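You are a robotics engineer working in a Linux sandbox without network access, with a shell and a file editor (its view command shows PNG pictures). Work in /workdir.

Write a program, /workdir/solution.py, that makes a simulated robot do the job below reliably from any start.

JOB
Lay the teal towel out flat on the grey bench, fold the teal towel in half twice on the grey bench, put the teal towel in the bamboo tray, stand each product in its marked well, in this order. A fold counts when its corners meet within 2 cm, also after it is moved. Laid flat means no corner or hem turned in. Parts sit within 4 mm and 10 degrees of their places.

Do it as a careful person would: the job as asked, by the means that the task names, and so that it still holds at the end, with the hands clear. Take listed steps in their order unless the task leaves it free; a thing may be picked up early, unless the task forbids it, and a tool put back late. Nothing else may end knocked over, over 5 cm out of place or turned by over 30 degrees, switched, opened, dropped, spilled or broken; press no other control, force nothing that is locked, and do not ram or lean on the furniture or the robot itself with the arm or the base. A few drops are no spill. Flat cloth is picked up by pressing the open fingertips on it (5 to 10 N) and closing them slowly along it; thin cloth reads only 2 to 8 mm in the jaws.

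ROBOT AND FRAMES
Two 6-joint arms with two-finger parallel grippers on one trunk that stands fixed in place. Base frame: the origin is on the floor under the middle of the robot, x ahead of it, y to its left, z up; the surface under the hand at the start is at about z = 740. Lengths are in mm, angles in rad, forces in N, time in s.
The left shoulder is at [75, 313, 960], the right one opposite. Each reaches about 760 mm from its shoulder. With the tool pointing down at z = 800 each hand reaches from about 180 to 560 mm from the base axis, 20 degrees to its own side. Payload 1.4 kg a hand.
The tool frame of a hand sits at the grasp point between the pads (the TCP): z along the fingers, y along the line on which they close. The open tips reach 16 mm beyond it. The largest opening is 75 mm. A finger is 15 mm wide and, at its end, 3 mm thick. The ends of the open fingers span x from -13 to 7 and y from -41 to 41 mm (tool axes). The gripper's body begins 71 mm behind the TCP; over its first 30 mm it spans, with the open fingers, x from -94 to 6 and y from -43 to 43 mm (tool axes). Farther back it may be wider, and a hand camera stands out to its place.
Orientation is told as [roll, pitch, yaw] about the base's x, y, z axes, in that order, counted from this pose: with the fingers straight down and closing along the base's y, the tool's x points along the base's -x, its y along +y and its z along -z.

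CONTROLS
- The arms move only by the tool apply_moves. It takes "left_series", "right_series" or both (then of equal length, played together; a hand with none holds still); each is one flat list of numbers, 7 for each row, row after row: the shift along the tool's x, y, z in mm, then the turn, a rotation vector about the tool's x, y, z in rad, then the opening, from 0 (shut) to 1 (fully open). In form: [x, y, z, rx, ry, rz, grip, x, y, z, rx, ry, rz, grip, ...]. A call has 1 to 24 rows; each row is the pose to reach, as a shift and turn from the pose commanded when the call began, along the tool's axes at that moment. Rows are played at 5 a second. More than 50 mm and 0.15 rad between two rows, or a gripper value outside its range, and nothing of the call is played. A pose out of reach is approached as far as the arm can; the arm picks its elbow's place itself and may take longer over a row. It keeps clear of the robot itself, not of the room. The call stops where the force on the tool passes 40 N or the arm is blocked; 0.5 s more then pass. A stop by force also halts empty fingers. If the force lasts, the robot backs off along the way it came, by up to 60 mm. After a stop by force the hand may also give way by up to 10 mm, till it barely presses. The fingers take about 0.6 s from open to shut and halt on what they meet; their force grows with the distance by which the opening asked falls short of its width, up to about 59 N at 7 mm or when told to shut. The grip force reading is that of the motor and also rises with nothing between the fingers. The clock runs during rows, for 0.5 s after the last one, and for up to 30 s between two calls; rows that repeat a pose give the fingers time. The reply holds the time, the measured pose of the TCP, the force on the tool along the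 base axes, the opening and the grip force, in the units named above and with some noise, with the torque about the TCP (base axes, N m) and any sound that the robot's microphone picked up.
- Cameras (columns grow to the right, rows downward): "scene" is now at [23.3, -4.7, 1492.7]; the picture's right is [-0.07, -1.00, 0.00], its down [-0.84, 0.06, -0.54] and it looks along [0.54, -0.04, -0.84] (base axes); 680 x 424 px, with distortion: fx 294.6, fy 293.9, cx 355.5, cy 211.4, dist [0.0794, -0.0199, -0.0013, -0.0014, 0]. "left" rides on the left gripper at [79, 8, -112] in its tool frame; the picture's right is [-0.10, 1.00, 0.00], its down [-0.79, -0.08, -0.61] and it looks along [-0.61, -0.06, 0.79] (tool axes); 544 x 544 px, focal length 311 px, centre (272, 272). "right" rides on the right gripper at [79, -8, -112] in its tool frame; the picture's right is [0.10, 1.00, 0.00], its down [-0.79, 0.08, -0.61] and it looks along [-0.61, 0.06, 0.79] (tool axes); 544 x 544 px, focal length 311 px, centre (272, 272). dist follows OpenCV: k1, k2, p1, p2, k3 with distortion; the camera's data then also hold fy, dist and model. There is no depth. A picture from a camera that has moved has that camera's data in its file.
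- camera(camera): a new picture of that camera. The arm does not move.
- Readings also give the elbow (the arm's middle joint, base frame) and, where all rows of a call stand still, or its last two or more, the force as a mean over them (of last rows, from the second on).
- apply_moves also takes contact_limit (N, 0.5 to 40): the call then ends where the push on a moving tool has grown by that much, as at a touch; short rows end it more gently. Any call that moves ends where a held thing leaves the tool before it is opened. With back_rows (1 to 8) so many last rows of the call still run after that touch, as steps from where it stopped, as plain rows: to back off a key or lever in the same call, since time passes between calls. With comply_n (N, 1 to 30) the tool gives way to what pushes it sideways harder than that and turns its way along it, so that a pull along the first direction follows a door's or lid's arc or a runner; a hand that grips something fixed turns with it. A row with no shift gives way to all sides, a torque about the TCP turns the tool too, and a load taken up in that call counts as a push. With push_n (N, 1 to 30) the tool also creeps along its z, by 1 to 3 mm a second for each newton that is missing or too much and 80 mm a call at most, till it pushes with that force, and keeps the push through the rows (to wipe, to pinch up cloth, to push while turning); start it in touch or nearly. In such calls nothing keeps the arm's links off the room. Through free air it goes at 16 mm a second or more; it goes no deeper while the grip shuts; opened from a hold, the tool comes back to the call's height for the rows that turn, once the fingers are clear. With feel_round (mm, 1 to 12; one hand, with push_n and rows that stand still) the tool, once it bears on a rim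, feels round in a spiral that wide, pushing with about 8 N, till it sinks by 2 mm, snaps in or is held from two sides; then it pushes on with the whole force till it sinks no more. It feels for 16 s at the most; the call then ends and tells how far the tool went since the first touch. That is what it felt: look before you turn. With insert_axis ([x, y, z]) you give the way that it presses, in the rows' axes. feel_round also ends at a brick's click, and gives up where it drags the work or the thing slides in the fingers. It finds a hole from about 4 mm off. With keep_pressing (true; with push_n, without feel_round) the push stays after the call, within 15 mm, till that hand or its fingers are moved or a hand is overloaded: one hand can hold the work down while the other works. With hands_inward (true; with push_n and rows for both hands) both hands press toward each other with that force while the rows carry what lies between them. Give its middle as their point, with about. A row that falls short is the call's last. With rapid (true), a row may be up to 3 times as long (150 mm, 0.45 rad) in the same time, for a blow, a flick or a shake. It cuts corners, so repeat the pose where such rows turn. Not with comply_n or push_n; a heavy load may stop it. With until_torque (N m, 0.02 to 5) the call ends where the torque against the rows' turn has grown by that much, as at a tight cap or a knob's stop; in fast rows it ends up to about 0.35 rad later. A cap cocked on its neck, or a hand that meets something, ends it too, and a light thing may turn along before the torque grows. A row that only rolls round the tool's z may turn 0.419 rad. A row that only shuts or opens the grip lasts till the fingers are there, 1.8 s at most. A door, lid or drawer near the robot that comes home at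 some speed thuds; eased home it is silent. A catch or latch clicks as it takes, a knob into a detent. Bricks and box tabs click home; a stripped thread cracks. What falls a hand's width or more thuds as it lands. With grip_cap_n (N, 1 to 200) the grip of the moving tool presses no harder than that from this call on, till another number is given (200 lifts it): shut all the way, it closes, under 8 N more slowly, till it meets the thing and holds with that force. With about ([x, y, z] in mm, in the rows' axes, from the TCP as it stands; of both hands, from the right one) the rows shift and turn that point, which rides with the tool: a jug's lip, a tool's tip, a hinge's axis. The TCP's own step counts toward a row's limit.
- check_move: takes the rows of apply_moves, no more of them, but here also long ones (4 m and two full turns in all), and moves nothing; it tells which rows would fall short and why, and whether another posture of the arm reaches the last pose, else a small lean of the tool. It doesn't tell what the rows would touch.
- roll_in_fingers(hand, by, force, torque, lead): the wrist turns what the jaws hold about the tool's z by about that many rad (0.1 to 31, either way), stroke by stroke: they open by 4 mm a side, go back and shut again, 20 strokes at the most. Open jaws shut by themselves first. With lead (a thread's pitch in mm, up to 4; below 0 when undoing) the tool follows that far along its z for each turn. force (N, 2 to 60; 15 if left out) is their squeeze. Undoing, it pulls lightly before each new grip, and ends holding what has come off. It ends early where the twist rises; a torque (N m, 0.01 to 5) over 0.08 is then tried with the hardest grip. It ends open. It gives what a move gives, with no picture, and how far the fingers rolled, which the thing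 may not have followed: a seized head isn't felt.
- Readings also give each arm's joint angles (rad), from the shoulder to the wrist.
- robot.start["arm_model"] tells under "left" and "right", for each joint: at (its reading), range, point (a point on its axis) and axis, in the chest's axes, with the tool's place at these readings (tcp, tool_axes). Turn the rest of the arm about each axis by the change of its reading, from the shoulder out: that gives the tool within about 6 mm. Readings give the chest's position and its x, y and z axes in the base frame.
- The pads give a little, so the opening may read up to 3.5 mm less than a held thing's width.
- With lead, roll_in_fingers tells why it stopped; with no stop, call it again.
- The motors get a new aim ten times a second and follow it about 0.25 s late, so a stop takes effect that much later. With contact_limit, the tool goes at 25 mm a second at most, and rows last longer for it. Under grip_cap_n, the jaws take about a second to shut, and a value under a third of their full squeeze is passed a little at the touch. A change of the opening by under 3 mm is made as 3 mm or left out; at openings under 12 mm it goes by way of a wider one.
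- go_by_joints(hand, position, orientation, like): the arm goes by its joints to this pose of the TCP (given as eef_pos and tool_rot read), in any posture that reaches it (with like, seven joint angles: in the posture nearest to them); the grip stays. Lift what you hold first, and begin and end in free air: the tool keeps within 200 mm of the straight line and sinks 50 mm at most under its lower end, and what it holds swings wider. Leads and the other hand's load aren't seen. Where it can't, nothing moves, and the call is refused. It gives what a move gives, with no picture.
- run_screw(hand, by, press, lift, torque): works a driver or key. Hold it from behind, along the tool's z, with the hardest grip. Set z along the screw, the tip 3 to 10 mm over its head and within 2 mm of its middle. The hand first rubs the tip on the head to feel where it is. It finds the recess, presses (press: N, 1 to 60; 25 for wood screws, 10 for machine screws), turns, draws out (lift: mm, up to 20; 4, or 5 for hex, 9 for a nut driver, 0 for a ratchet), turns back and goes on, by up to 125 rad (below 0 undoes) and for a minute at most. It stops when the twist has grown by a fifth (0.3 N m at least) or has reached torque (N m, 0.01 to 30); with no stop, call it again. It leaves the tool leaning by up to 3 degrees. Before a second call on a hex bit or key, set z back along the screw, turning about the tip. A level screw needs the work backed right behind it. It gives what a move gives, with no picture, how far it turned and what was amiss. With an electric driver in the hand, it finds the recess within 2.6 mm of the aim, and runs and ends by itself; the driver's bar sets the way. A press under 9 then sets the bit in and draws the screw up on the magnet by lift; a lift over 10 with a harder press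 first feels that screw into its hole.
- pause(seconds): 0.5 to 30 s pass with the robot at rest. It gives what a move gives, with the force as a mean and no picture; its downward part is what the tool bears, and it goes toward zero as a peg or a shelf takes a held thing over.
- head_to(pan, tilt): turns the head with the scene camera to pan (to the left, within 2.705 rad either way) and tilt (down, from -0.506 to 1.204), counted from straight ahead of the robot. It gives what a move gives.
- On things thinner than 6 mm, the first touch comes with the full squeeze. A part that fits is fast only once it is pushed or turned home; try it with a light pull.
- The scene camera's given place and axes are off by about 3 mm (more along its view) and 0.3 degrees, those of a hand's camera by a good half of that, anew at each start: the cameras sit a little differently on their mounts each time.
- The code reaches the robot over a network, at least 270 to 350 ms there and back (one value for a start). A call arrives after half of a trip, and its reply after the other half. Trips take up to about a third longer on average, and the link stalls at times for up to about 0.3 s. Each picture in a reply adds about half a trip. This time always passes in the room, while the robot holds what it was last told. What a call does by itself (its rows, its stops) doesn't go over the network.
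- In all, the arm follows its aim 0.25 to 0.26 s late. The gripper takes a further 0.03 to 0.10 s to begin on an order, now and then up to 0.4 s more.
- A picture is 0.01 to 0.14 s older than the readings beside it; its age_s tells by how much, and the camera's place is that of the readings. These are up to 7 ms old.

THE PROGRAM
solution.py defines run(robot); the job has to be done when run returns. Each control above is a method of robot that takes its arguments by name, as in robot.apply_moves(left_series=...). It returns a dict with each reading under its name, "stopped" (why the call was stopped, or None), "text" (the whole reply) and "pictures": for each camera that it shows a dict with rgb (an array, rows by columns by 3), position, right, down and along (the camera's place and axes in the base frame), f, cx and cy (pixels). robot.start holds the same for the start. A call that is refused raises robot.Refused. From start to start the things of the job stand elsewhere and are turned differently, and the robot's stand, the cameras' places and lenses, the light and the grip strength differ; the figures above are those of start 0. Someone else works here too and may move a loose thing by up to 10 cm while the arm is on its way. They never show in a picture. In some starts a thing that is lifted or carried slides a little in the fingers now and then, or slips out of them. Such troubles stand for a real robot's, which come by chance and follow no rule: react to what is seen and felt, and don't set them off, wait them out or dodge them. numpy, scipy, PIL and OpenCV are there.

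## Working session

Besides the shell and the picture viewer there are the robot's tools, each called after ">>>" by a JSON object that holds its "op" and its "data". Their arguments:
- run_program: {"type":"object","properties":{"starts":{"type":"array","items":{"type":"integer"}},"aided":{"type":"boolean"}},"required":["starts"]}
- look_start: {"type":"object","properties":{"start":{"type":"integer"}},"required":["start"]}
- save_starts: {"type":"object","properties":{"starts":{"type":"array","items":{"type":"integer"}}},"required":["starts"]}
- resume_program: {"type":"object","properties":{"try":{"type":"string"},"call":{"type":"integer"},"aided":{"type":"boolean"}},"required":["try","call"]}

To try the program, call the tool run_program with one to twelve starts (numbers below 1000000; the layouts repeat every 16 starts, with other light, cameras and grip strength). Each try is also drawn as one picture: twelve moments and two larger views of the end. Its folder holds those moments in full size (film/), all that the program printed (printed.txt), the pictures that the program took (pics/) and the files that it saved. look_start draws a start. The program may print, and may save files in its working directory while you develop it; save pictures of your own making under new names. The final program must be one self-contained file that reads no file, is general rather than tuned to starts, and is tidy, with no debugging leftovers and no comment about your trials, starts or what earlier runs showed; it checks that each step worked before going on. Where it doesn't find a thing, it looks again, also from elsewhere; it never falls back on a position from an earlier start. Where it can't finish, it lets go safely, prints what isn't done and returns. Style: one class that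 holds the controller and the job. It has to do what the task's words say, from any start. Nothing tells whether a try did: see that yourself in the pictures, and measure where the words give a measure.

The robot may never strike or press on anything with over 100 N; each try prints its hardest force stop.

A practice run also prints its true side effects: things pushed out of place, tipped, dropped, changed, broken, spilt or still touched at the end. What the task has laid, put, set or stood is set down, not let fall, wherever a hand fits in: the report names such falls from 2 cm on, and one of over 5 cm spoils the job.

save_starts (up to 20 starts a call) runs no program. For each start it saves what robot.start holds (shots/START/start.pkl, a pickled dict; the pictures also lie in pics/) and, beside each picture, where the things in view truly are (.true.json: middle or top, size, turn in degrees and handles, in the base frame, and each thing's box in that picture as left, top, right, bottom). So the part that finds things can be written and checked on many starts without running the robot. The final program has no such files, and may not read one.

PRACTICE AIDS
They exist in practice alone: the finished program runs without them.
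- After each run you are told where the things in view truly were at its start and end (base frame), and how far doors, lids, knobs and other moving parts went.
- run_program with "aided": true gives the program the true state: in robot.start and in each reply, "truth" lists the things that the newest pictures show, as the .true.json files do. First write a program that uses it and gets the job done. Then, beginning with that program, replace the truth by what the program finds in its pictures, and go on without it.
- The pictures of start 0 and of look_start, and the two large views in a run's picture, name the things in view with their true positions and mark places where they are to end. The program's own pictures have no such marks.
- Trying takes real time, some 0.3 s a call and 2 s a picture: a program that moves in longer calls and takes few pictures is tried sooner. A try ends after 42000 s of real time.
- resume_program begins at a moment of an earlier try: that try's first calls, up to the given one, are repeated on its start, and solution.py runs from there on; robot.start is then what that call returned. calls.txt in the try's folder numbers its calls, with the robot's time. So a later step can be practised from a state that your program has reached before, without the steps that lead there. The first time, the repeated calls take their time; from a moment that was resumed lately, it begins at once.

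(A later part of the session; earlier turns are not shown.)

```bash
cd /workdir && wc -l src/*.py && cat src/a_head.py src/b_arm.py
```

```text
   321 src/a_head.py
   166 src/b_arm.py
   288 src/c_see.py
   103 src/d_towel.py
   136 src/d_wares.py
   402 src/e_cloth.py
    63 src/f_wares.py
   225 src/g_place.py
   109 src/h_job.py
  1813 total
"""Lay the towel flat, fold it twice, put it in the tray and stand the products in the caddy.

Lengths are in mm and angles in degrees, unless a name or comment says otherwise. A pose is a pair
(position, rotation matrix) in the base frame. The job thinks in true poses: the arms' joint offsets
are measured with the cameras first, and every command and reading is corrected for them.
"""
from contextlib import suppress
from functools import cache
from itertools import permutations, product

import cv2
import numpy as np
from scipy.ndimage import gaussian_filter1d, minimum_filter1d
from scipy.spatial.transform import Rotation

HANDS = ("left", "right")
SIDE = {"left": 1, "right": -1}
UP = np.array([0.0, 0.0, 1.0])
TOOL_DOWN = np.diag([-1.0, 1.0, -1.0])
TIP = 16.0          # the fingertips reach this far beyond the TCP
OPEN = 75.0
BENCH = 740.0
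CLOTH = 745.0       # the top of one layer of towel
SAFE = 912.0        # from this height a hand and what it holds pass over the tallest product
DECK = (155, 865)   # the robot's own deck ends at this x and this z
TOWEL = 315.0
CADDY_TOP = 760.0
WELL_FLOOR = 747.0
WOOD = np.array([0.80, 0.56, 0.31])  # colours are relative to the bench's grey

# Balls (x, y, z, radius) in the tool frame that cover the camera, the wrist and the gripper's body.
BALLS = np.array([[92, 0, -115, 20], [-44, 0, -166, 42], [-44, 0, -110, 42],
                  [-5, 28, -80, 18], [-5, -28, -80, 18], [-85, 28, -80, 18], [-85, -28, -80, 18]])

# By the number of layers: where a corner is pinched (along and across), the opening, the fingers' roll, how much
# that grows as they close, their least tilt, and the least gap that shows all the layers to be in the jaws.
PINCHES = {1: (19, 16, 42, 5, 0, 0, 0), 2: (13, 21, 54, 10, 20, 35, 3.2), 4: (6, 76, 48, 18, 20, 0, 5.3)}
# By the number of layers and the hand: how far short of the near corner the hand lets go, how far inwards, and how
# far the arm is to yield as it presses the flap down. The first fold is laid a little askew, as the outer layer
# loses that much on its longer way round the second.
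FOLDS = {1: {"right": (26, -10, -5), "left": (34, 7, -5)}, 2: {"right": (27, -1, 4), "left": (27, -14, 8)}}
NEAT = 22.5         # corners that meet within 2 cm look at most this far apart, with the cloth's thickness
ATTEMPTS = 8

SPINS = range(-180, 180, 20)  # the grasps that are considered for a product
TILTS = (0, 10, 20, 30, 35, 40, 45, 50, 55, 60)
ANY_TILTS = range(-130, 131, 10)
TIGHT = -10         # the least clearance of a grasp that is tried
NUDGES = ((0, 0), (-1.2, 0), (1.5, 0), (0, 0), (-3, 0), (3, 0), (0, 1.5), (0, -1.5))  # ahead and aside, try by try
GRIP = 30           # N
# The hand camera's views of things near the left arm and far from it: distance, yaw, tilt and roll.
NEAR_VIEWS = [(260, 70, 20, 0), (260, 0, 20, 0), (260, -70, 20, 0)]
FAR_VIEWS = [(280, -60, 20, 30), (340, 0, 35, 0), (280, 60, 20, -30)]

# Each product's radius and height, the radius of its cap and the cap's colour.
SHAPES = {
    "cleanser": (16, 88, 11.2, (1.15, 1.10, 1.05)),
    "toner": (14, 80, 9.8, (1.15, 0.60, 0.80)),
    "serum": (12, 66, 8.4, (1.00, 0.48, 0.16)),
    "mask": (21, 42, 20.7, (0.42, 0.90, 0.58)),
    "cream": (18, 40, 17.7, (0.60, 0.38, 0.80)),
    "eye gel": (9.5, 56, 6.6, (0.33, 0.53, 0.85)),
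}

# Each product's well in the caddy's frame (x, y, radius) and the colour of the well's label.
WELLS = {
    "cleanser": (-64, 38.3, 17.2, (1.12, 1.06, 1.00)),
    "toner": (0, 38.3, 15.2, (0.95, 0.42, 0.52)),
    "serum": (64, 38.3, 13.2, (0.95, 0.40, 0.12)),
    "mask": (-64, -23.9, 22.2, (0.35, 0.75, 0.45)),
    "cream": (0, -23.9, 19.2, (0.60, 0.37, 0.72)),
    "eye gel": (64, -23.9, 10.7, (0.30, 0.45, 0.75)),
}


# ------------------------------------------------------------------ geometry

def heading(angle):
    return np.array([np.cos(np.radians(angle)), np.sin(np.radians(angle)), 0.0])


def bearing(v):
    return np.degrees(np.arctan2(v[1], v[0]))


def unit(v):
    return v / np.maximum(np.linalg.norm(v, axis=-1, keepdims=True), 1e-9)


def at_height(p, z):
    return np.array([p[0], p[1], z], float)


def turn(vector):
    return Rotation.from_rotvec(vector).as_matrix()


def rotvec(R):
    return Rotation.from_matrix(R).as_rotvec()


def halfway(R, S):
    return turn(rotvec(S @ R.T) / 2) @ R


def swing(a, b):
    """The least rotation that takes the direction a to b."""
    return turn(unit(np.cross(a, b)) * np.arccos(np.clip(unit(a) @ unit(b), -1, 1)))


def wrapped(angle):
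    return (angle + 180) % 360 - 180


def squared(angle):
    """The angle from the nearest of the base's axes."""
    return (angle + 45) % 90 - 45


def facing(yaw=0.0, tilt=0.0, roll=0.0):
    """A tool orientation. With a positive tilt the fingers point towards yaw, away from the camera."""
    return Rotation.from_euler("ZYX", [yaw, -tilt, roll], degrees=True).as_matrix() @ TOOL_DOWN


def leaning(R, towards, angle):
    """R with the fingers swung by angle towards a bearing."""
    return turn(np.radians(angle) * heading(towards - 90)) @ R


def by_tips(p, R):
    """The pose that puts the middle of the fingertips at p."""
    return np.asarray(p, float) - TIP * R[:, 2], R


def in_base(tool, held):
    """A product's pose in the base frame, from the tool's pose and its own in the tool's frame."""
    p, R = tool
    return np.r_[p + R @ held[:3], R @ held[3:]]


def in_tool(tool, pose):
    p, R = tool
    return np.r_[(pose[:3] - p) @ R, pose[3:] @ R]


def arm_base(hand):
    return np.array([60.0, 300.0 * SIDE[hand], 960.0])


def arm_joints(hand, p, R):
    """A point on each joint's axis, the axes, the share of each of the arm's ten errors (six offsets and
    four gains) in each joint's angle, and the angle that is left to the nearest joint limit."""
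    base = arm_base(hand)
    wrist = p - 166.5 * R[:, 2] - 44.3 * R[:, 0]
    out = heading(bearing(wrist - base))
    across = np.cross(UP, out)
    pitch = np.arctan2(R[:, 2] @ out, R[2, 2]) % (2 * np.pi)
    link = out * np.sin(pitch) + UP * np.cos(pitch)
    shoulder, knuckle = base + 20 * out, wrist - 73.8 * link
    span = knuckle - shoulder
    bend = np.arccos(np.clip((span @ span - 264 ** 2 - 252.2 ** 2) / (2 * 264 * 252.2), -1, 1))
    lift = np.arctan2(span @ out, span[2]) - np.arctan2(252.2 * np.sin(bend), 264 + 252.2 * np.cos(bend))
    elbow = shoulder + 264 * (out * np.sin(lift) + UP * np.cos(lift))
    normal = np.cross(across, link)
    roll = np.arctan2(R[:, 0] @ np.cross(R[:, 2], normal), R[:, 0] @ normal)
    spare = min(1.536 - abs(pitch - lift - bend - 0.24), 2.06 - abs(roll), 2.8 - bend,
                (510 - np.linalg.norm(span)) / 150)
    gains = np.eye(6, 4) * [np.arctan2(out[1], out[0]), lift - 0.6, bend - 1.5, pitch - lift - bend - 0.8]
    return (np.array([base, shoulder, elbow, knuckle, wrist, wrist]),
            np.array([UP, across, across, across, -normal, R[:, 2]]), np.c_[np.eye(6), gains], np.degrees(spare))


def wrist_balls(hand, p, R):
    """Balls (x, y, z, radius) that cover the hand, the wrist and its motors."""
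    pivots, axes, _, _ = arm_joints(hand, p, R)
    return np.r_[np.c_[BALLS[:, :3] @ R.T + p, BALLS[:, 3]],
                 [[*(pivots[4] + 72 * axes[4]), 40], [*pivots[3], 45], [*(0.7 * pivots[3] + 0.3 * pivots[2]), 40]]]


def hand_balls(opening):
    """Balls (x, y, z, radius) in the tool frame that cover the hand closely; the fingers' ends come first."""
    fingers = [(x, side * (opening / 2 + y), z, 2) for z, thick, back in
               ((15, 2, -7), (0, 6, -22), (-16, 11, -40), (-32, 17, -59), (-50, 25, -80), (-70, 25, -80))
               for side in (-1, 1) for x in (5, back / 2, back) for y in (1, thick)]
    body = [(x, y, z, 12) for x in (-6, -44, -82) for y in (-31, -10, 10, 31) for z in (-83, -105)]
    return np.r_[fingers, body, [(x, 0, -108, 12) for x in (15, 35, 55)], BALLS[:3]]


def project(view, points):
    """Pixels of points; points behind the camera land far outside the picture."""
    x, y, z = np.moveaxis((np.asarray(points, float) - view["eye"]) @ view["axes"], -1, 0)
    x, y = (np.where(z > 10, v / np.maximum(z, 10), 9).clip(-2, 2) for v in (x, y))
    k1, k2, p1, p2 = view["dist"][:4]
    r = x * x + y * y
    s = 1 + k1 * r + k2 * r * np.minimum(r, 2.5)
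    return np.stack([x * s + 2 * p1 * x * y + p2 * (r + 2 * x * x),
                     y * s + 2 * p2 * x * y + p1 * (r + 2 * y * y)], -1) * view["focal"] + view["centre"]


def locate(view, pixels, z):
    """The points at height z that show at these pixels."""
    aim = (np.asarray(pixels, float) - view["centre"]) / view["focal"]
    ray = aim.copy()
    for _ in range(8):
        points = view["eye"] + 100 * np.concatenate([ray, np.ones_like(ray[..., :1])], -1) @ view["axes"].T
        ray += aim - (project(view, points) - view["centre"]) / view["focal"]
    rays = points - view["eye"]
    return view["eye"] + rays * ((z - view["eye"][2]) / np.minimum(rays[..., 2], -1e-6))[..., None]


def sample(image, pixels, outside=0):
    """Image values at an array of pixels with two leading dimensions."""
    return cv2.remap(image, pixels.astype("f4"), None, cv2.INTER_LINEAR, borderValue=(outside,) * 3)


def relative(pose, points):
    """Points of the base frame in a thing's own frame."""
    return placed((0, 0, -pose[2]), points - at_height(pose, 0))


def ground(x0, x1, y0, y1, z, step):
    """A level grid of points: its columns run along x and its rows along y."""
    x, y = np.meshgrid(np.arange(x0, x1, step), np.arange(y0, y1, step))
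    return np.dstack([x, y, np.full(x.shape, z)]).astype(float)


def placed(pose, points):
    """Points of a thing's own frame in the base frame; its pose is (x, y, yaw)."""
    return np.asarray(points, float) @ turn(np.radians(pose[2]) * UP).T + at_height(pose, 0)


# ------------------------------------------------------------------ edge models
# An edge model is a list of (candidates, normal, contrast, coarse). Of the candidate points the one that lies
# outermost in a picture makes the edge; contrast weighs the colour step that is met going along the normal.

def box_edges(half, profile, contrast, spacing, margin, coarse=True, centre=(0, 0), sides=(0, 90, 180, 270)):
    edges = []
    for angle in sides:
        normal, along = heading(angle), heading(angle + 90)
        reach, length = abs(normal[:2] @ half), abs(along[:2] @ half) - margin
        for t in np.linspace(-length, length, max(3, int(2 * length / spacing))):
            points = [at_height(centre, z) + (reach + out) * normal + t * along for out, z in profile]
            edges.append(((points * 3)[:3], normal, contrast, coarse))
    return edges


def caddy_edges():
    edges = box_edges((100, 65), [(0, BENCH), (0, CADDY_TOP)], (-0.6, 0, 1), 8, 6)
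    for x, y, radius, colour in WELLS.values():
        for normal in map(heading, range(0, 360, 12)):
            edges.append(([(x, y, CADDY_TOP) + radius * normal] * 3, normal, (1, 0.7, 0.3), False))
        edges += box_edges((25.2, 5.8), [(0, CADDY_TOP)], unit(WOOD - colour), 6, 3, False, (x, label_row(y)))
    return edges


def label_row(well_y):
    return 13.8 if well_y > 0 else -54.9


def product_model(name):
    """A product as seen from the side, with x across, y towards the camera and z along its axis from its middle:
    points on its edges, the edges' directions, the end face that each needs in view, and points in its cap."""
    radius, height, cap, _ = SHAPES[name]
    top = height / 2
    edges = [((side * (radius if z < top - 21 else cap), 0, z), UP, 0)
             for side in (-1, 1) for z in np.r_[np.linspace(5 - top, top - 24, 5), top - 13, top - 5]]
    for angle in range(15, 360, 30):
        edges.append((cap * heading(angle) + top * UP, heading(angle + 90), angle > 180))
    for angle in range(30, 360, 60):
        edges.append(((radius - 0.7) * heading(angle) - top * UP, heading(angle + 90), -(angle > 180)))
    inside = [(x * cap, y * cap, top + z) for x, y, z in ((0, 0.3, -2), (-0.6, 0, -4), (0.6, 0, -4), (0, 1, -8))]
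    return *(np.array(column, float) for column in zip(*edges)), np.array(inside)


def product_outline(name, pose, eye):
    """Points on a product's exact outline as seen from the eye, the outline's normals there, and each point's
    part: 0 for the sides, 1 for the foot and 2 for the cap's end."""
    radius, height, cap, _ = SHAPES[name]
    axis = unit(pose[3:])
    across = unit(np.cross(eye - pose[:3], axis))
    towards = np.cross(axis, across)
    z = np.r_[3:height - 24:2, height - 11:height - 1:2][:, None]
    r = np.where(z < height - 24, radius, cap)
    sine = (r / ((eye - pose[:3]) @ towards)).clip(0, 1)
    normals = [sine * towards + side * np.sqrt(1 - sine ** 2) * across for side in (-1, 1)]
    points = [pose[:3] + (z - height / 2) * axis + r * normal for normal in normals]
    angles = np.radians(np.arange(4, 360, 8))[:, None]
    out = np.cos(angles) * across + np.sin(angles) * towards
    for end, r, rounding in ((-axis, radius, 2.0), (axis, cap, 0.8)):
        rim = pose[:3] + (height / 2 - rounding) * end + (r - rounding) * out
        outermost = ((eye - rim) * out).sum(1) * ((eye - rim) @ end) < 0
        normal = unit(np.cross(np.cross(axis, out), eye - rim))
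        normal *= np.sign((normal * (out + end)).sum(1, keepdims=True))
        points.append((rim + rounding * normal)[outermost])
        normals.append(normal[outermost])
    return np.concatenate(points), np.concatenate(normals), np.repeat([0, 0, 1, 2], list(map(len, points)))


def underside(name, poses):
    """The height of a product's lowest point."""
    x, y, z = unit(poses[..., 3:]).T
    return poses[..., 2] - SHAPES[name][1] / 2 * abs(z) - SHAPES[name][0] * np.hypot(x, y)


def righted(pose):
    """A product's pose, made upright if it nearly is."""
    return np.r_[pose[:3], UP] if pose[5] > 0.99 else pose


def chroma(rgb):
    log = np.log(np.asarray(rgb, "f4") + 0.06)
    return log - log.mean(-1, keepdims=True)


EDGES = {name: [np.array(column) for column in zip(*edges)] for name, edges in {
    "bench": box_edges((425, 596), [(0, BENCH)], (-0.3, -0.3, -0.3), 12, 15),
    "tray": box_edges((120, 120), [(0, BENCH), (0, BENCH + 20), (-2, BENCH + 22)], (-0.6, 0, 1), 8, 16),
    "caddy": caddy_edges(),
}.items()}
FURNITURE = list(EDGES)


class Unfinished(Exception):
    """A step of the job can't be completed."""


class Job:
    """The controller of the two arms and the job that it does."""

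    def __init__(self, robot):
        self.robot = robot
        self.reading = robot.start
        self.errors = {hand: np.zeros(10) for hand in HANDS}  # of the joints' readings, see arm_joints
        self.mounts = {camera: np.zeros(6) for camera in HANDS + ("scene",)}
        self.sent = {hand: self.read_pose(hand) for hand in HANDS}  # the commanded poses, in the readings' terms
        self.opening = {hand: OPEN for hand in HANDS}
        self.things = {}    # name: (x, y, yaw)
        self.products = {}  # name: middle and axis, as last seen
        self.stood = set()  # the products that are in their wells
        self.head = robot.start["head pan, tilt"]
        self.taken_at = None  # where the left hand can set down the product that it holds
        self.trails = 0     # how often the towel has been trailed over the bench
        self.lane = 0.0     # y of the middle of the free strip of bench in front of the robot

    # -------------------------------------------------------------- poses

    def read_pose(self, hand):
        angles = self.reading[hand + "_tool_rot"]
        return np.array(self.reading[hand + "_eef_pos"]), Rotation.from_euler("xyz", angles).as_matrix() @ TOOL_DOWN

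    def true_pose(self, hand, p, R):
        """Where the tool truly is when it reads as (p, R)."""
        pivots, axes, shares, _ = arm_joints(hand, p, R)
        for pivot, twist in zip(pivots[::-1], turn(axes * (shares @ self.errors[hand])[:, None])[::-1]):
            p, R = pivot + twist @ (p - pivot), twist @ R
        return p, R

    def as_read(self, hand, p, R):
        """How the tool reads when it truly is at (p, R)."""
        read_p, read_R = p, R
        for _ in range(4):
            true_p, true_R = self.true_pose(hand, read_p, read_R)
            read_p, read_R = read_p + p - true_p, turn(rotvec(R @ true_R.T @ read_R))
        return read_p, read_R

    def pose(self, hand):
        return self.true_pose(hand, *self.read_pose(hand))

    def aim(self, hand, shift=(0, 0, 0)):
        """The commanded pose, shifted."""
        p, R = self.true_pose(hand, *self.sent[hand])
        return p + shift, R

    def tips(self, hand):
        p, R = self.pose(hand)
        return p + TIP * R[:, 2]

    def gap(self, hand):
        return self.reading[hand + "_finger_gap"]

    def room(self, hand, p, R):
        """How well a pose keeps clear of the joint limits, the robot's deck and the bench; below zero it doesn't."""
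        balls, radii = BALLS[:, :3] @ R.T + p, BALLS[:, 3]
        deck = np.maximum(balls[:, 0] - DECK[0], balls[:, 2] - DECK[1]) - radii
        return min(arm_joints(hand, *self.as_read(hand, p, R))[3], deck.min() / 2, (balls[:, 2] - radii - BENCH).min())

    def eased(self, hand, tips, R):
        """The pose with the fingertips at tips and, of the orientations near R that have room, the nearest."""
        out = bearing(np.asarray(tips) - arm_base(hand))
        best = (-np.inf, None)
        for twist, lean in sorted(product((0, 6, -6, 12, -12, 20, -20), (0, 7, -7, 14, -14, 21, 28, 36, 45)),
                                  key=np.linalg.norm):
            pose = by_tips(tips, leaning(turn(np.radians(twist) * UP) @ R, out, lean))
            room = self.room(hand, *pose)
            if room > 3:
                return pose
            best = max(best, (room, pose), key=lambda option: option[0])
        return best[1]

    def station(self, spots):
        """Poses for the hands' (fingertips, orientation): eased, and leaning inwards if the wrists would meet."""
        for lean in range(0, 36, 5):
            middle = np.mean([tips for tips, _ in spots.values()], 0)
            poses = {hand: self.eased(hand, tips, leaning(R, bearing(middle - tips), lean))
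                     for hand, (tips, R) in spots.items()}
            if len(poses) == 1:
                break
            a, b = (wrist_balls(hand, *self.as_read(hand, *pose)) for hand, pose in poses.items())
            if (np.linalg.norm(a[:, None, :3] - b[:, :3], axis=2) - a[:, 3:] - b[:, 3]).min() > 35:
                break
        return poses

    # -------------------------------------------------------------- moving

    def play(self, rows, **options):
        """Play each hand's rows of (position, rotation, opening in mm). Tells whether they all ran."""
        for first in range(0, len(next(iter(rows.values()))), 24):
            series = {}
            for hand, own in rows.items():
                origin, frame = self.sent[hand]
                numbers = series[hand + "_series"] = []
                for p, R, self.opening[hand] in own[first:first + 24]:
                    p, R = self.sent[hand] = self.as_read(hand, p, R)
                    numbers += np.r_[(p - origin) @ frame, rotvec(frame.T @ R), self.opening[hand] / OPEN].tolist()
            self.reading = self.robot.apply_moves(**series, **options)
            ran = not self.reading["stopped"] and "out of reach" not in self.reading["text"]
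            if not ran or "push_n" in options:
                self.sent.update({hand: self.read_pose(hand) for hand in rows})
            if not ran:
                return False
        return True

    def move(self, paths, step=40, opening=None, rest=1, **options):
        """Move the hands together, each through its list of poses, in rows of at most step mm."""
        rows = {hand: [self.aim(hand)] for hand in paths}
        for poses in zip(*paths.values()):
            legs = {hand: (*rows[hand][-1], p - rows[hand][-1][0], rotvec(R @ rows[hand][-1][1].T))
                    for hand, (p, R) in zip(paths, poses)}
            count = 1 + int(max(max(np.linalg.norm(shift) / step, np.linalg.norm(twist) / 0.13)
                                for _, _, shift, twist in legs.values()))
            for hand, (p, R, shift, twist) in legs.items():
                rows[hand] += [(p + shift * i / count, turn(twist * i / count) @ R) for i in range(1, count + 1)]
        return self.play({hand: [(*pose, self.opening[hand] if opening is None else opening)
                                 for pose in own[1:] + own[-1:] * rest] for hand, own in rows.items()}, **options)

    def shift(self, hands, by, **options):
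        return self.move({hand: [self.aim(hand, by)] for hand in hands}, **options)

    def carry(self, stations, **options):
        """Move through stations, each the (fingertips, orientation) of every hand that moves."""
        poses = [self.station(spots) for spots in stations]
        return self.move({hand: [pose[hand] for pose in poses] for hand in poses[0]}, **options)

    def travel(self, poses, **options):
        """Take the hands to these poses by a way that passes over everything on the bench. Where the arms are
        stopped, they back away from the robot and from each other and try again."""
        for _ in range(3):
            stations = [{} for _ in range(6)]
            for hand, (p, R) in poses.items():
                start, start_R = self.aim(hand)
                start, end = start + TIP * start_R[:, 2], p + TIP * R[:, 2]
                middle_R = halfway(start_R, R)
                if np.linalg.norm(rotvec(R @ start_R.T)) > 2:  # the short way round may pass the wrist's stop
                    middle_R = facing(bearing((start + end) / 2 - arm_base(hand)), 20)
                turns = start_R, halfway(start_R, middle_R), middle_R, halfway(middle_R, R), R
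                for station, tips, own_R in zip(stations, np.linspace(start, end, 5), turns):
                    station[hand] = at_height(tips, max(tips[2], SAFE - TIP)), own_R
                stations[-1][hand] = end, R
            self.carry(stations, **options)
            off = max(np.linalg.norm(self.tips(hand) - tips) for hand, (tips, _) in stations[-1].items())
            if 12 < off < 35:
                self.sent.update({hand: self.read_pose(hand) for hand in poses})
                self.carry(stations[-1:], **options)
            if off < 35:
                return True
            for hand in poses:
                ahead = np.clip(340 - self.pose(hand)[0][0], -30, 45)
                self.shift([hand], (ahead, 15 * SIDE[hand], 25), step=15)
        return False

    def park(self, hands=HANDS):
        """Move the hands out of the scene camera's view of the bench."""
        places = {hand: np.array([260, 470 * SIDE[hand], 960]) for hand in hands}
        poses = {hand: (p, facing()) for hand, p in places.items() if np.linalg.norm(self.pose(hand)[0] - p) > 20}
        if poses:
            self.travel(poses, step=46)
```

```bash
cd /workdir && cat src/e_cloth.py
```

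```text
    # -------------------------------------------------------------- handling the towel

    def wooden(self, view):
        """Points on the wooden things near the robot: the tray, and the board that the goods stand on."""
        grid = ground(200, 565, -500, 450, BENCH + 8, 2)
        red, _, blue = np.moveaxis(sample(view["rgb"], project(view, grid)), -1, 0)
        return grid[cv2.morphologyEx((red > 1.5 * blue + 0.1).astype("u1"), cv2.MORPH_OPEN, np.ones((3, 3))) > 0]

    def find_lane(self, view):
        """The middle of the free strip of bench between the tray and the goods."""
        right = placed(self.things["tray"], [(x, y, 0) for x in (-120, 120) for y in (-120, 120)])[:, 1].max()
        left = min((y for _, y, _ in self.wooden(view) if y > right + 100), default=450)
        margin = min(175, (left - right) / 2)
        return np.clip(-60, right + margin, left - margin)

    def free_spot(self, point):
        """Whether the fingers can pinch at a point and keep clear of the tray's rim, the caddy and the goods."""
        tray, caddy = (abs(relative(self.things[name], point)[:2]) for name in ("tray", "caddy"))
        return abs(tray.max() - 120) > 32 and (caddy - (100, 65)).max() > 32 and point[1] < self.lane + 165

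    def pinch_pose(self, hand, point, yaw):
        """The tool's orientation for a pinch at a point, as upright as there is room for; None if there is none."""
        def room(tilt):
            return min(self.room(hand, *by_tips(point + lift * UP, facing(yaw, tilt))) for lift in (-10, 70))

        best = max(range(-30, 41, 10), key=lambda tilt: min(room(tilt), 10) - abs(tilt) / 10)
        return facing(yaw, best) if room(best) > 2 else None

    def press(self, spots, opening, depth=14):
        """Set the fingertips down on the cloth, each hand at its (point, rotation), and press with some 8 N."""
        self.move({hand: [by_tips(p + 14 * UP, R)] for hand, (p, R) in spots.items()}, opening=opening)
        self.move({hand: [by_tips(p + at_height(p - self.tips(hand), -depth), R)] for hand, (p, R) in spots.items()},
                  step=8)

    def pinch(self, spots, opening, depth=14, sweeps=None):
        """Press the open fingers on the cloth and close them slowly along it. With a sweep (direction, roll) the
        leading finger stays where it is, and the hand rolls on so that the other one keeps down on the bench."""
        self.press(spots, opening, depth)
        pressed = {hand: self.aim(hand) for hand in spots}

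        def row(hand, index, gap):
            p, R = pressed[hand]
            direction, roll = sweeps[hand] if sweeps else (np.zeros(3), 0)
            closed = (opening - max(gap, 6)) / 2
            share = min(1, (opening / max(gap, 6) - 1) / (opening / 20 - 1))
            tips = p + TIP * R[:, 2] + closed * direction - 0.6 * (index % 2) * UP
            return *by_tips(tips, leaning(R, bearing(direction), share * roll)), gap

        for _ in range(4):
            if self.play({hand: [row(hand, i, gap) for i, gap in enumerate(
                    [*np.linspace(self.opening[hand], min(13, self.opening[hand]), 13)[1:], 0, 0])] for hand in spots}):
                break
            self.opening.update({hand: self.gap(hand) * (self.gap(hand) > 13) for hand in spots})
            self.move({hand: [row(hand, 0, self.gap(hand))[:2]] for hand in spots}, step=8)

    def holds(self, hand):
        return self.opening[hand] == 0 and self.gap(hand) > 1.2

    def set_opening(self, hands, opening):
        self.play({hand: [(*self.aim(hand), opening)] for hand in hands})

    def rise(self, hands, by=50):
        """Lift the hands, also where a first call ends because the fingers turn out to be empty."""
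        tops = [{hand: (self.tips(hand) + by * UP, self.aim(hand)[1]) for hand in hands}]
        return self.carry(tops, step=25, rest=0) or self.carry(tops, step=25, rest=0)

    def drape(self, stations, **options):
        """Carry the cloth through stations. Tells whether the hands got there and still hold it."""
        return self.carry(stations, **options) and all(self.holds(hand) for hand in stations[0])

    def let_go(self, hands=HANDS, opening=45):
        self.set_opening(hands, opening)
        self.rise(hands, 60)
        self.park(hands)

    def take_corner(self, hand, corner, grips):
        """Pinch a corner, seen as (point, inward bearing, merit), and lift it a little. Gives the twist of the grip
        that held, or None."""
        point, inward, merit = corner
        for inset, aside, twist, opening in grips:
            def spot():
                place = point + inset * heading(inward) - aside * SIDE[hand] * heading(inward + 90)
                return place, self.pinch_pose(hand, place, inward + twist * SIDE[hand])

            place, R = spot()
            if R is None:
                continue
            if self.pose(hand)[0][2] < 830:
                self.move({hand: [by_tips(place + 75 * UP, R)]}, opening=OPEN)
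            else:
                self.travel({hand: by_tips(place + 75 * UP, R)}, opening=OPEN)
            near = [c for c in self.towel_corners(self.look(hand), point[2])
                    if np.linalg.norm(c[0] - point) < 25 and abs(wrapped(c[1] - inward)) < 30]
            if near:
                point, inward, _ = near[0]
            elif merit > 10:
                return None
            place, better = spot()
            self.pinch({hand: (place, R if better is None else better)}, opening)
            self.rise([hand], 45)
            if self.holds(hand):
                return twist
        return None

    def trail(self):
        """Draw the towel out over the lane by the right hand, so that it fans out from there. Except for the first
        time it hangs from the hand before, each time turned and let down differently. Tells if it is still held."""
        lane = self.lane * heading(90)
        way = [(lane + (300, -110, 845), facing(38)), (lane + (305, -169, 795), facing(60, 25))]
        if self.trails:
            down = [(480, -25, 940, 25), (420, -130, 835, 10)]
            if self.trails % 3 == 0:
                down = [(400, 45, 940, 20), (305, -30, 835, 5)]
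            way = [(at_height(self.tips("right"), 940), self.aim("right")[1])]
            R = facing(self.trails * 53 % 130 - 35)
            for *place, lean in [(450, 10, 1040, 40), (505, 65, 1130, 50), (500, 60, 1050, 42), *down,
                                 (300, -150, 775, 0)]:
                way.append((lane + place, leaning(R, bearing(lane + place - arm_base("right")), lean)))
        self.trails += 1
        return self.drape([{"right": spot} for spot in way], step=30)

    def next_corner(self, corners, least):
        """Of these corners the one that looks most like the other end of a hem that leads to the right hand, if it
        scores enough."""
        def score(corner):
            hem = (self.tips("right") - corner[0])[:2]
            return (corner[2] - 0.8 * abs(abs(wrapped(corner[1] - bearing(hem))) - 39)
                    - 0.4 * max(0, abs(np.linalg.norm(hem) - 235) - 15))

        return max((corner for corner in corners if score(corner) > least), key=score, default=None)

    def pinchable(self, view):
        """The towel's corners that lie clear of other things."""
        return [corner for corner in self.towel_corners(view) if self.free_spot(corner[0] + 26 * heading(corner[1]))]

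    def spread(self, first):
        """Take the towel by this corner, trail it till the next corner lies free, and hang it out by the two. Tells
        whether the towel was taken up at all."""
        flip = 180 * (abs(wrapped(first[1] - 35)) > 100)
        grips = [(17, 0, flip, 36), (24, 0, flip, 42), (33, 0, flip, 50), (40, 0, flip, 62)]
        twists = {"right": self.take_corner("right", first, grips[not self.trails:])}
        self.robot.held(first)
        for tries in range(6 * self.holds("right")):
            if not self.trail():
                break
            corners = self.pinchable(self.look("scene"))
            second = self.next_corner(corners, -6 - 3 * tries)
            self.robot.hung(second)
            if second:
                flip = 180 * (abs(wrapped(second[1] + 35)) > 100)
                grips = [(30, 12, 45, 44), (30, 12, 45, 48), (33, 0, 0, 54)] if not flip else [(26, 0, 180, 44)] * 2
                twists["left"] = self.take_corner("left", second, grips)
                self.robot.held(second)
                if twists["left"] is not None and self.hang_out(twists):
                    return True
                self.park(["left"])
            elif any(merit > 22 for _, _, merit in corners) and (tries > 2 or first[2] < 10 or self.gap("right") > 6):
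                break
        self.lay_down([{hand: (np.array([300, self.lane + 115 * SIDE[hand], 752]), self.aim(hand)[1])
                        for hand in HANDS if self.holds(hand)}])
        return twists["right"] is not None

    def hang_out(self, twists):
        """Lift the towel by the two corners that the hands hold, and lay it down flat. Tells whether the grips held."""
        half = np.clip(np.linalg.norm(self.tips("left") - self.tips("right")) / 2 - 3, 105, 145)

        def hem(x, z, reach):
            return {hand: (np.array([x, self.lane + half * SIDE[hand], z]),
                           leaning(leaning(facing((twists[hand] % 180 * 0.9 - 52) * SIDE[hand]), -90 * SIDE[hand], 17),
                                   0, reach)) for hand in HANDS}

        self.carry([hem(330, 880, 10), hem(450, 1025, 25), hem(530, 1045, 38)], step=30)
        if self.holds("right") and not self.holds("left"):
            return False
        self.lay_down([hem(440, 890, 20), hem(325, 778, 5), hem(275, 757, -5), hem(250, 753, -12), hem(250, 741, -12)])
        return True

    def lay_down(self, stations):
        """Lay the hanging towel down along stations, also if one hand has lost it, and let go."""
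        if stations[0] and not self.carry(stations, step=20):
            self.carry(stations[len(stations) > 1:], step=20)
        self.let_go()

    def free_hem(self, corners, far):
        """The right and the left end of a hem that lies free across the lane, on the far or the near side, or None."""
        for right, left in permutations([corner for corner in corners if corner[2] > 0], 2):
            hem = left[0] - right[0]
            offs = wrapped((np.array([right[1], left[1]]) - bearing(hem)) * (1 if far else -1) - (45, 135))
            if 265 < np.linalg.norm(hem) < 335 and abs(bearing(hem) - 90) < 40 and abs(offs).max() < 25:
                return right[0], left[0]
        return None

    def redrape(self, right, left, far):
        """Lift the towel by its far or its near corners till it hangs free, and lay it down again. The way down
        starts at a shallow slope, so that the lower hem trails and isn't tucked under."""
        across = unit(left - right)
        along = np.cross(UP, across) * (1 if far else -1)
        holding = self.take_edge({"right": (right, along, across), "left": (left, along, -across)}, 1)
        if holding is None:
            return self.let_go()
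        half = (TOWEL - sum(inset for inset, _ in holding.values())) / 2 - 6
        if far:
            way = [(450, 850, 0), (330, 1045, 0), (212, 1050, -10), (285, 1000, -5), (505, 775, 0), (525, 751, 0)]
        else:
            way = [(320, 850, 10), (470, 1045, 35), (595, 1050, 55), (520, 1000, 45), (300, 775, 10), (280, 751, 0)]
        stations = [{hand: (np.array([x, self.lane + half * SIDE[hand], z]), leaning(facing(-90 * SIDE[hand]), 0, lean))
                     for hand in HANDS} for x, z, lean in way]
        self.carry(stations[:3], step=30, rest=5)
        self.lay_down(stations[3:])

    def smooth(self, quad):
        """Draw the two near corners towards the robot and apart, with the shut fingers pressing on them."""
        spots, ends = {}, {}
        for hand, corner in (("right", quad[0]), ("left", quad[3])):
            R = leaning(leaning(facing(-60 * SIDE[hand]), -90 * SIDE[hand], 10), 0, -8)
            spots[hand] = corner + 28 * unit(quad.mean(0) - corner), R
            ends[hand] = by_tips((225, self.lane + 141 * SIDE[hand], CLOTH - 13), R)
        if self.travel({hand: by_tips(p + 50 * UP, R) for hand, (p, R) in spots.items()}, opening=0):
            self.press(spots, 0, 12)
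            self.move({hand: [pose] for hand, pose in ends.items()}, step=10)
            self.rise(HANDS, 60)

    def towel_middle(self, view):
        """The point deepest inside the towel's outline where it can be pinched."""
        outline = self.towel_outline(view)[0]
        spots = ((outline[::40] + outline[::40, None]) / 2).reshape(-1, 3)
        return max(spots, key=lambda spot: cv2.pointPolygonTest(outline[:, :2].astype("f4"), tuple(spot[:2]), True)
                   - 99 * (not self.free_spot(spot)))

    def lies_flat(self, view):
        """Whether the towel lies open in the lane, with whole sides and four sharp corners."""
        quad, sides, area = self.towel_quad(view)
        corners = self.towel_corners(view)
        sharp = all(any(np.linalg.norm(point - end) < 15 and merit > 8 for point, _, merit in corners) for end in quad)
        in_lane = (abs(quad[[0, 3], :2] - [(220, self.lane - 157), (220, self.lane + 157)]) < 35).all()
        return area > 0.955 and sides.min() > 296 and sharp and in_lane

    def lay_flat(self):
        """Get the towel to lie flat in the lane. Gives its corners."""
        smoothed = lifts = misses = 0
        for _ in range(50):
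            view = self.overlook()
            quad, sides, area = self.towel_quad(view)
            self.robot.p('FLAT', round(area, 3), sides.round(), quad[[0, 3], :2].round().tolist())
            if self.lies_flat(view):
                return quad
            if area > 0.72 and smoothed < 1 + (area > 0.85):
                smoothed += 1
                self.smooth(quad)
                continue
            smoothed = 0
            corners = self.pinchable(view)
            hems = [(*ends, far) for far in (True, False) if (ends := self.free_hem(corners, far))]
            if hems and area > 0.5 and lifts < 3:
                self.redrape(*hems[lifts % len(hems)])
                lifts += 1
            else:
                corners.sort(key=lambda corner: abs(wrapped(corner[1] - 10)) / (12 + 9 * self.trails) - corner[2])
                corners = corners[:3] + [(self.towel_middle(view), 30, 0)]
                misses = 0 if self.spread(corners[misses % len(corners)]) else misses + 1
                lifts = 0
        raise Unfinished("the towel won't lie flat")

    def peel(self, along, across):
        """Raise the crease of a stack. The right hand leans back as it goes, so that the layers don't slide."""
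        tips, R = self.tips("right"), facing(bearing(across))
        self.carry([{"right": (tips + ahead * along + lift * UP, leaning(R, bearing(along), lean))}
                    for ahead, lift, lean in ((3, 8, 25), (8, 22, -12))], step=12)

    def take_edge(self, grips, layers):
        """Pinch and raise corners that lie in so many layers; a grip is (corner, along, across), two directions into
        the cloth, and the fingers close along the first. Gives each hand's way across and its tilt, or None."""
        back, across_by, opening, roll, more_roll, least_tilt, least_gap = PINCHES[layers]
        holding = {}

        def sweep(hand, p, R):
            along = grips[hand][1]
            tips = p + TIP * R[:, 2] + opening / 2 * along
            return along, next((angle for angle in range(more_roll, 0, -2)
                                if self.room(hand, *by_tips(tips, leaning(R, bearing(along), angle))) > 1), 0)

        def spot(hand, height):
            corner, along, across = grips[hand]
            point = at_height(corner + back * along + across_by * across, BENCH + 4.5 * layers)
            for tilt in range(least_tilt, 41, 5):
                R = leaning(facing(bearing(across), tilt), bearing(along), roll)
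                if self.room(hand, *by_tips(point, R)) > 3:
                    break
            return point + height * UP, R

        if not self.travel(self.station({hand: spot(hand, 60) for hand in grips}), opening=OPEN):
            return None
        for _ in range(3):
            empty = [hand for hand in grips if hand not in holding]
            for hand in empty:
                corner, along, across = grips[hand]
                grips[hand] = self.towel_end(self.look(hand), corner, -along, across, 4.5 * layers), along, across
                if grips[hand][0] is None:
                    return None
            poses = self.station({hand: spot(hand, 0) for hand in grips})
            poses = {hand: poses[hand] for hand in empty}
            self.pinch({hand: (p + TIP * R[:, 2], R) for hand, (p, R) in poses.items()}, opening,
                       14 + 4 * (layers == 4), {hand: sweep(hand, *pose) for hand, pose in poses.items()})
            taken = {hand: ((self.tips(hand) - grips[hand][0]) @ grips[hand][2],
                            np.degrees(np.arcsin(poses[hand][1][:, 2] @ grips[hand][2]))) for hand in empty}
            if layers == 4:
                self.peel(*grips["right"][1:])
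            else:
                self.rise(empty, 28)
            holding.update({hand: taken[hand] for hand in empty if self.holds(hand) and self.gap(hand) > least_gap})
            if len(holding) == len(grips):
                return holding
            empty = [hand for hand in empty if hand not in holding]
            for hand in filter(self.holds, empty):  # too few layers: lay them back
                self.move({hand: [(poses[hand][0] + 4 * UP, poses[hand][1])]}, step=10)
                self.set_opening([hand], opening)
                self.rise([hand], 28)
            self.shift(empty, 30 * UP, opening=OPEN)
            back, opening, roll = back + 2, min(OPEN, opening + 6), roll + 3
        return None

    def fold(self, quad, layers):
        """Fold the far edge onto the near one."""
        along = unit(quad[0] + quad[3] - quad[1] - quad[2])
        across = {hand: SIDE[hand] * np.cross(UP, along) for hand in HANDS}
        holding = self.take_edge({"right": (quad[1], along, across["right"]),
                                  "left": (quad[2], along, across["left"])}, layers)
        if holding is None:
            return self.let_go()
        x, y, _ = quad[[0, 3]].mean(0)  # the rising hands draw the towel off the robot and to the middle of the lane
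        drawn = np.array([max(0, 280 - x), np.clip(self.lane + 5 - y, -15, 15) * (layers == 1), 0])
        ends = {"right": quad[0] + drawn, "left": quad[3] + drawn}
        span = np.linalg.norm(self.tips("left") - self.tips("right"))

        def station(before, height, trail):
            tips = {hand: at_height(ends[hand] - (short + before) * along + (holding[hand][0] + inwards) * across[hand],
                                    BENCH + 7 * layers + height) for hand, (short, inwards, _) in FOLDS[layers].items()}
            strain = max(0, np.linalg.norm(tips["left"] - tips["right"]) - span - 4)
            return {hand: (tips[hand] + strain / 2 * across[hand],
                           leaning(facing(bearing(across[hand]), holding[hand][1]), bearing(-along), trail))
                    for hand in HANDS}

        # The way down is steep, so that the flap doesn't drag the towel along, and ends with the hem lying flat.
        for way in ([(200, 80, 0), (178, 152, 0), (135, 122, 0), (95, 94, 0), (60, 70, 0)], [(25, 40, 20)],
                    [(11, 22, 35), (0, 9 if layers == 1 else 4, 40)]):
            if not self.drape([station(*place) for place in way], step=12):
                self.carry([station(25, 40, 20), station(0, 12, 30)], step=12)
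                break
            seen = {hand: self.towel_end(self.look(hand), ends[hand], along, across[hand], 4.5 * layers)
                    for hand in HANDS}
            moved = {hand: corner - ends[hand] for hand, corner in seen.items() if corner is not None}
            for hand in HANDS:
                ends[hand] = ends[hand] + moved.get(hand, sum(moved.values()))
                if hand in moved: self.robot.p('W', hand, ends[hand], None, (self.tips(hand) - ends[hand]).round(), np.round(holding[hand]))
        lack = {hand: FOLDS[layers][hand][2] - (self.pose(hand)[0] - self.aim(hand)[0])[2] for hand in HANDS}
        if max(lack.values()) > 2:
            self.move({hand: [self.aim(hand, -np.clip(1.2 * lack[hand], 0, 10) * UP)] for hand in HANDS}, step=4)
        aside = {hand: self.aim(hand)[1][:, 1] * np.sign(self.aim(hand)[1][2, 1]) for hand in HANDS}
        self.play({hand: [(*self.aim(hand, (gap - 5) / 2 * aside[hand]), gap) for gap in (12, 20, 28, 36, 44, 44)]
                   for hand in HANDS})
        self.carry([station(-4, 27, 34), station(-18, 42, 26), station(-18, 90, 10)], step=10)

    def slide(self, middle, goal, angle, via=None):
        """Press the open fingers on the middle of the folded towel, turn it by an angle and slide it to a goal; it
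        may do the first of the turn at another point. The hand goes a little farther, as the arm and the cloth give."""
        stops = [middle, goal] if via is None else [middle, via, via, goal]
        stops[-1] = goal + unit(goal - stops[-2]) * min(12, np.linalg.norm(goal - stops[-2]))
        angle += np.clip(angle / 2, -13, 13)
        R = facing(35 - angle / 2)
        if self.travel(self.station({"right": (middle + 45 * UP, R)}), opening=OPEN):
            self.press({"right": (middle, R)}, OPEN, 9)
            z = self.aim("right")[0][2] - TIP
            self.carry([{"right": (at_height(stop, z), turn(np.radians(share * angle) * UP) @ R)}
                        for stop, share in zip(stops[1:], (1,) if via is None else (0, 0.55, 1))], step=12)
            self.rise(["right"], 60)

    def stroke(self, quad):
        """Hold the stack down where its creases meet and stroke its top layer out towards the loose corners."""
        out, side = unit(quad[3] - quad[2]), unit(quad[3] - quad[0])
        middle = at_height(quad.mean(0), BENCH + 20)
        pin = middle - 44 * (out + side), leaning(facing(45), bearing(out + side), 20)
        R = leaning(facing(-30), bearing(-2 * out - side), 25)
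        way = [at_height(middle + ahead * out + aside * side, BENCH + z)
               for ahead, aside, z in ((0, 36, 60), (0, 36, 30), (5, 38, 13), (76, 56, 13), (100, 62, 30))]
        self.travel(self.station({"right": (pin[0] + 40 * UP, pin[1]), "left": (way[0], R)}), opening=24)
        self.press({"right": pin}, 24, 22)
        self.carry([{"left": (p, R)} for p in way[1:]], step=8)
        self.rise(HANDS, 50)

    def put_in_tray(self, quad):
        """Take the stack by the middle of its second crease, which faces the tray, and draw it over the rim."""
        along, across = unit(quad[3] - quad[0]), unit(quad[1] - quad[0])
        holding = self.take_edge({"right": (quad[0], along, across)}, 4)
        if holding:
            tray = self.things["tray"]
            yaw = squared(tray[2])
            middle = at_height(tray, 0) + (holding["right"][0] - TOWEL / 4) * heading(yaw)
            way = [(at_height(self.tips("right"), 790), leaning(facing(bearing(across)), bearing(along), -12))]
            way += [(middle + back * heading(yaw + 90) + z * UP, leaning(facing(yaw), yaw + 90, lean))
                    for back, z, lean in ((110, 820, -12), (-35, 805, -12), (-55, 775, -12), (-51, 767, 20))]
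            self.drape([{"right": spot} for spot in way], step=12)
        self.let_go(["right"], 55)
```

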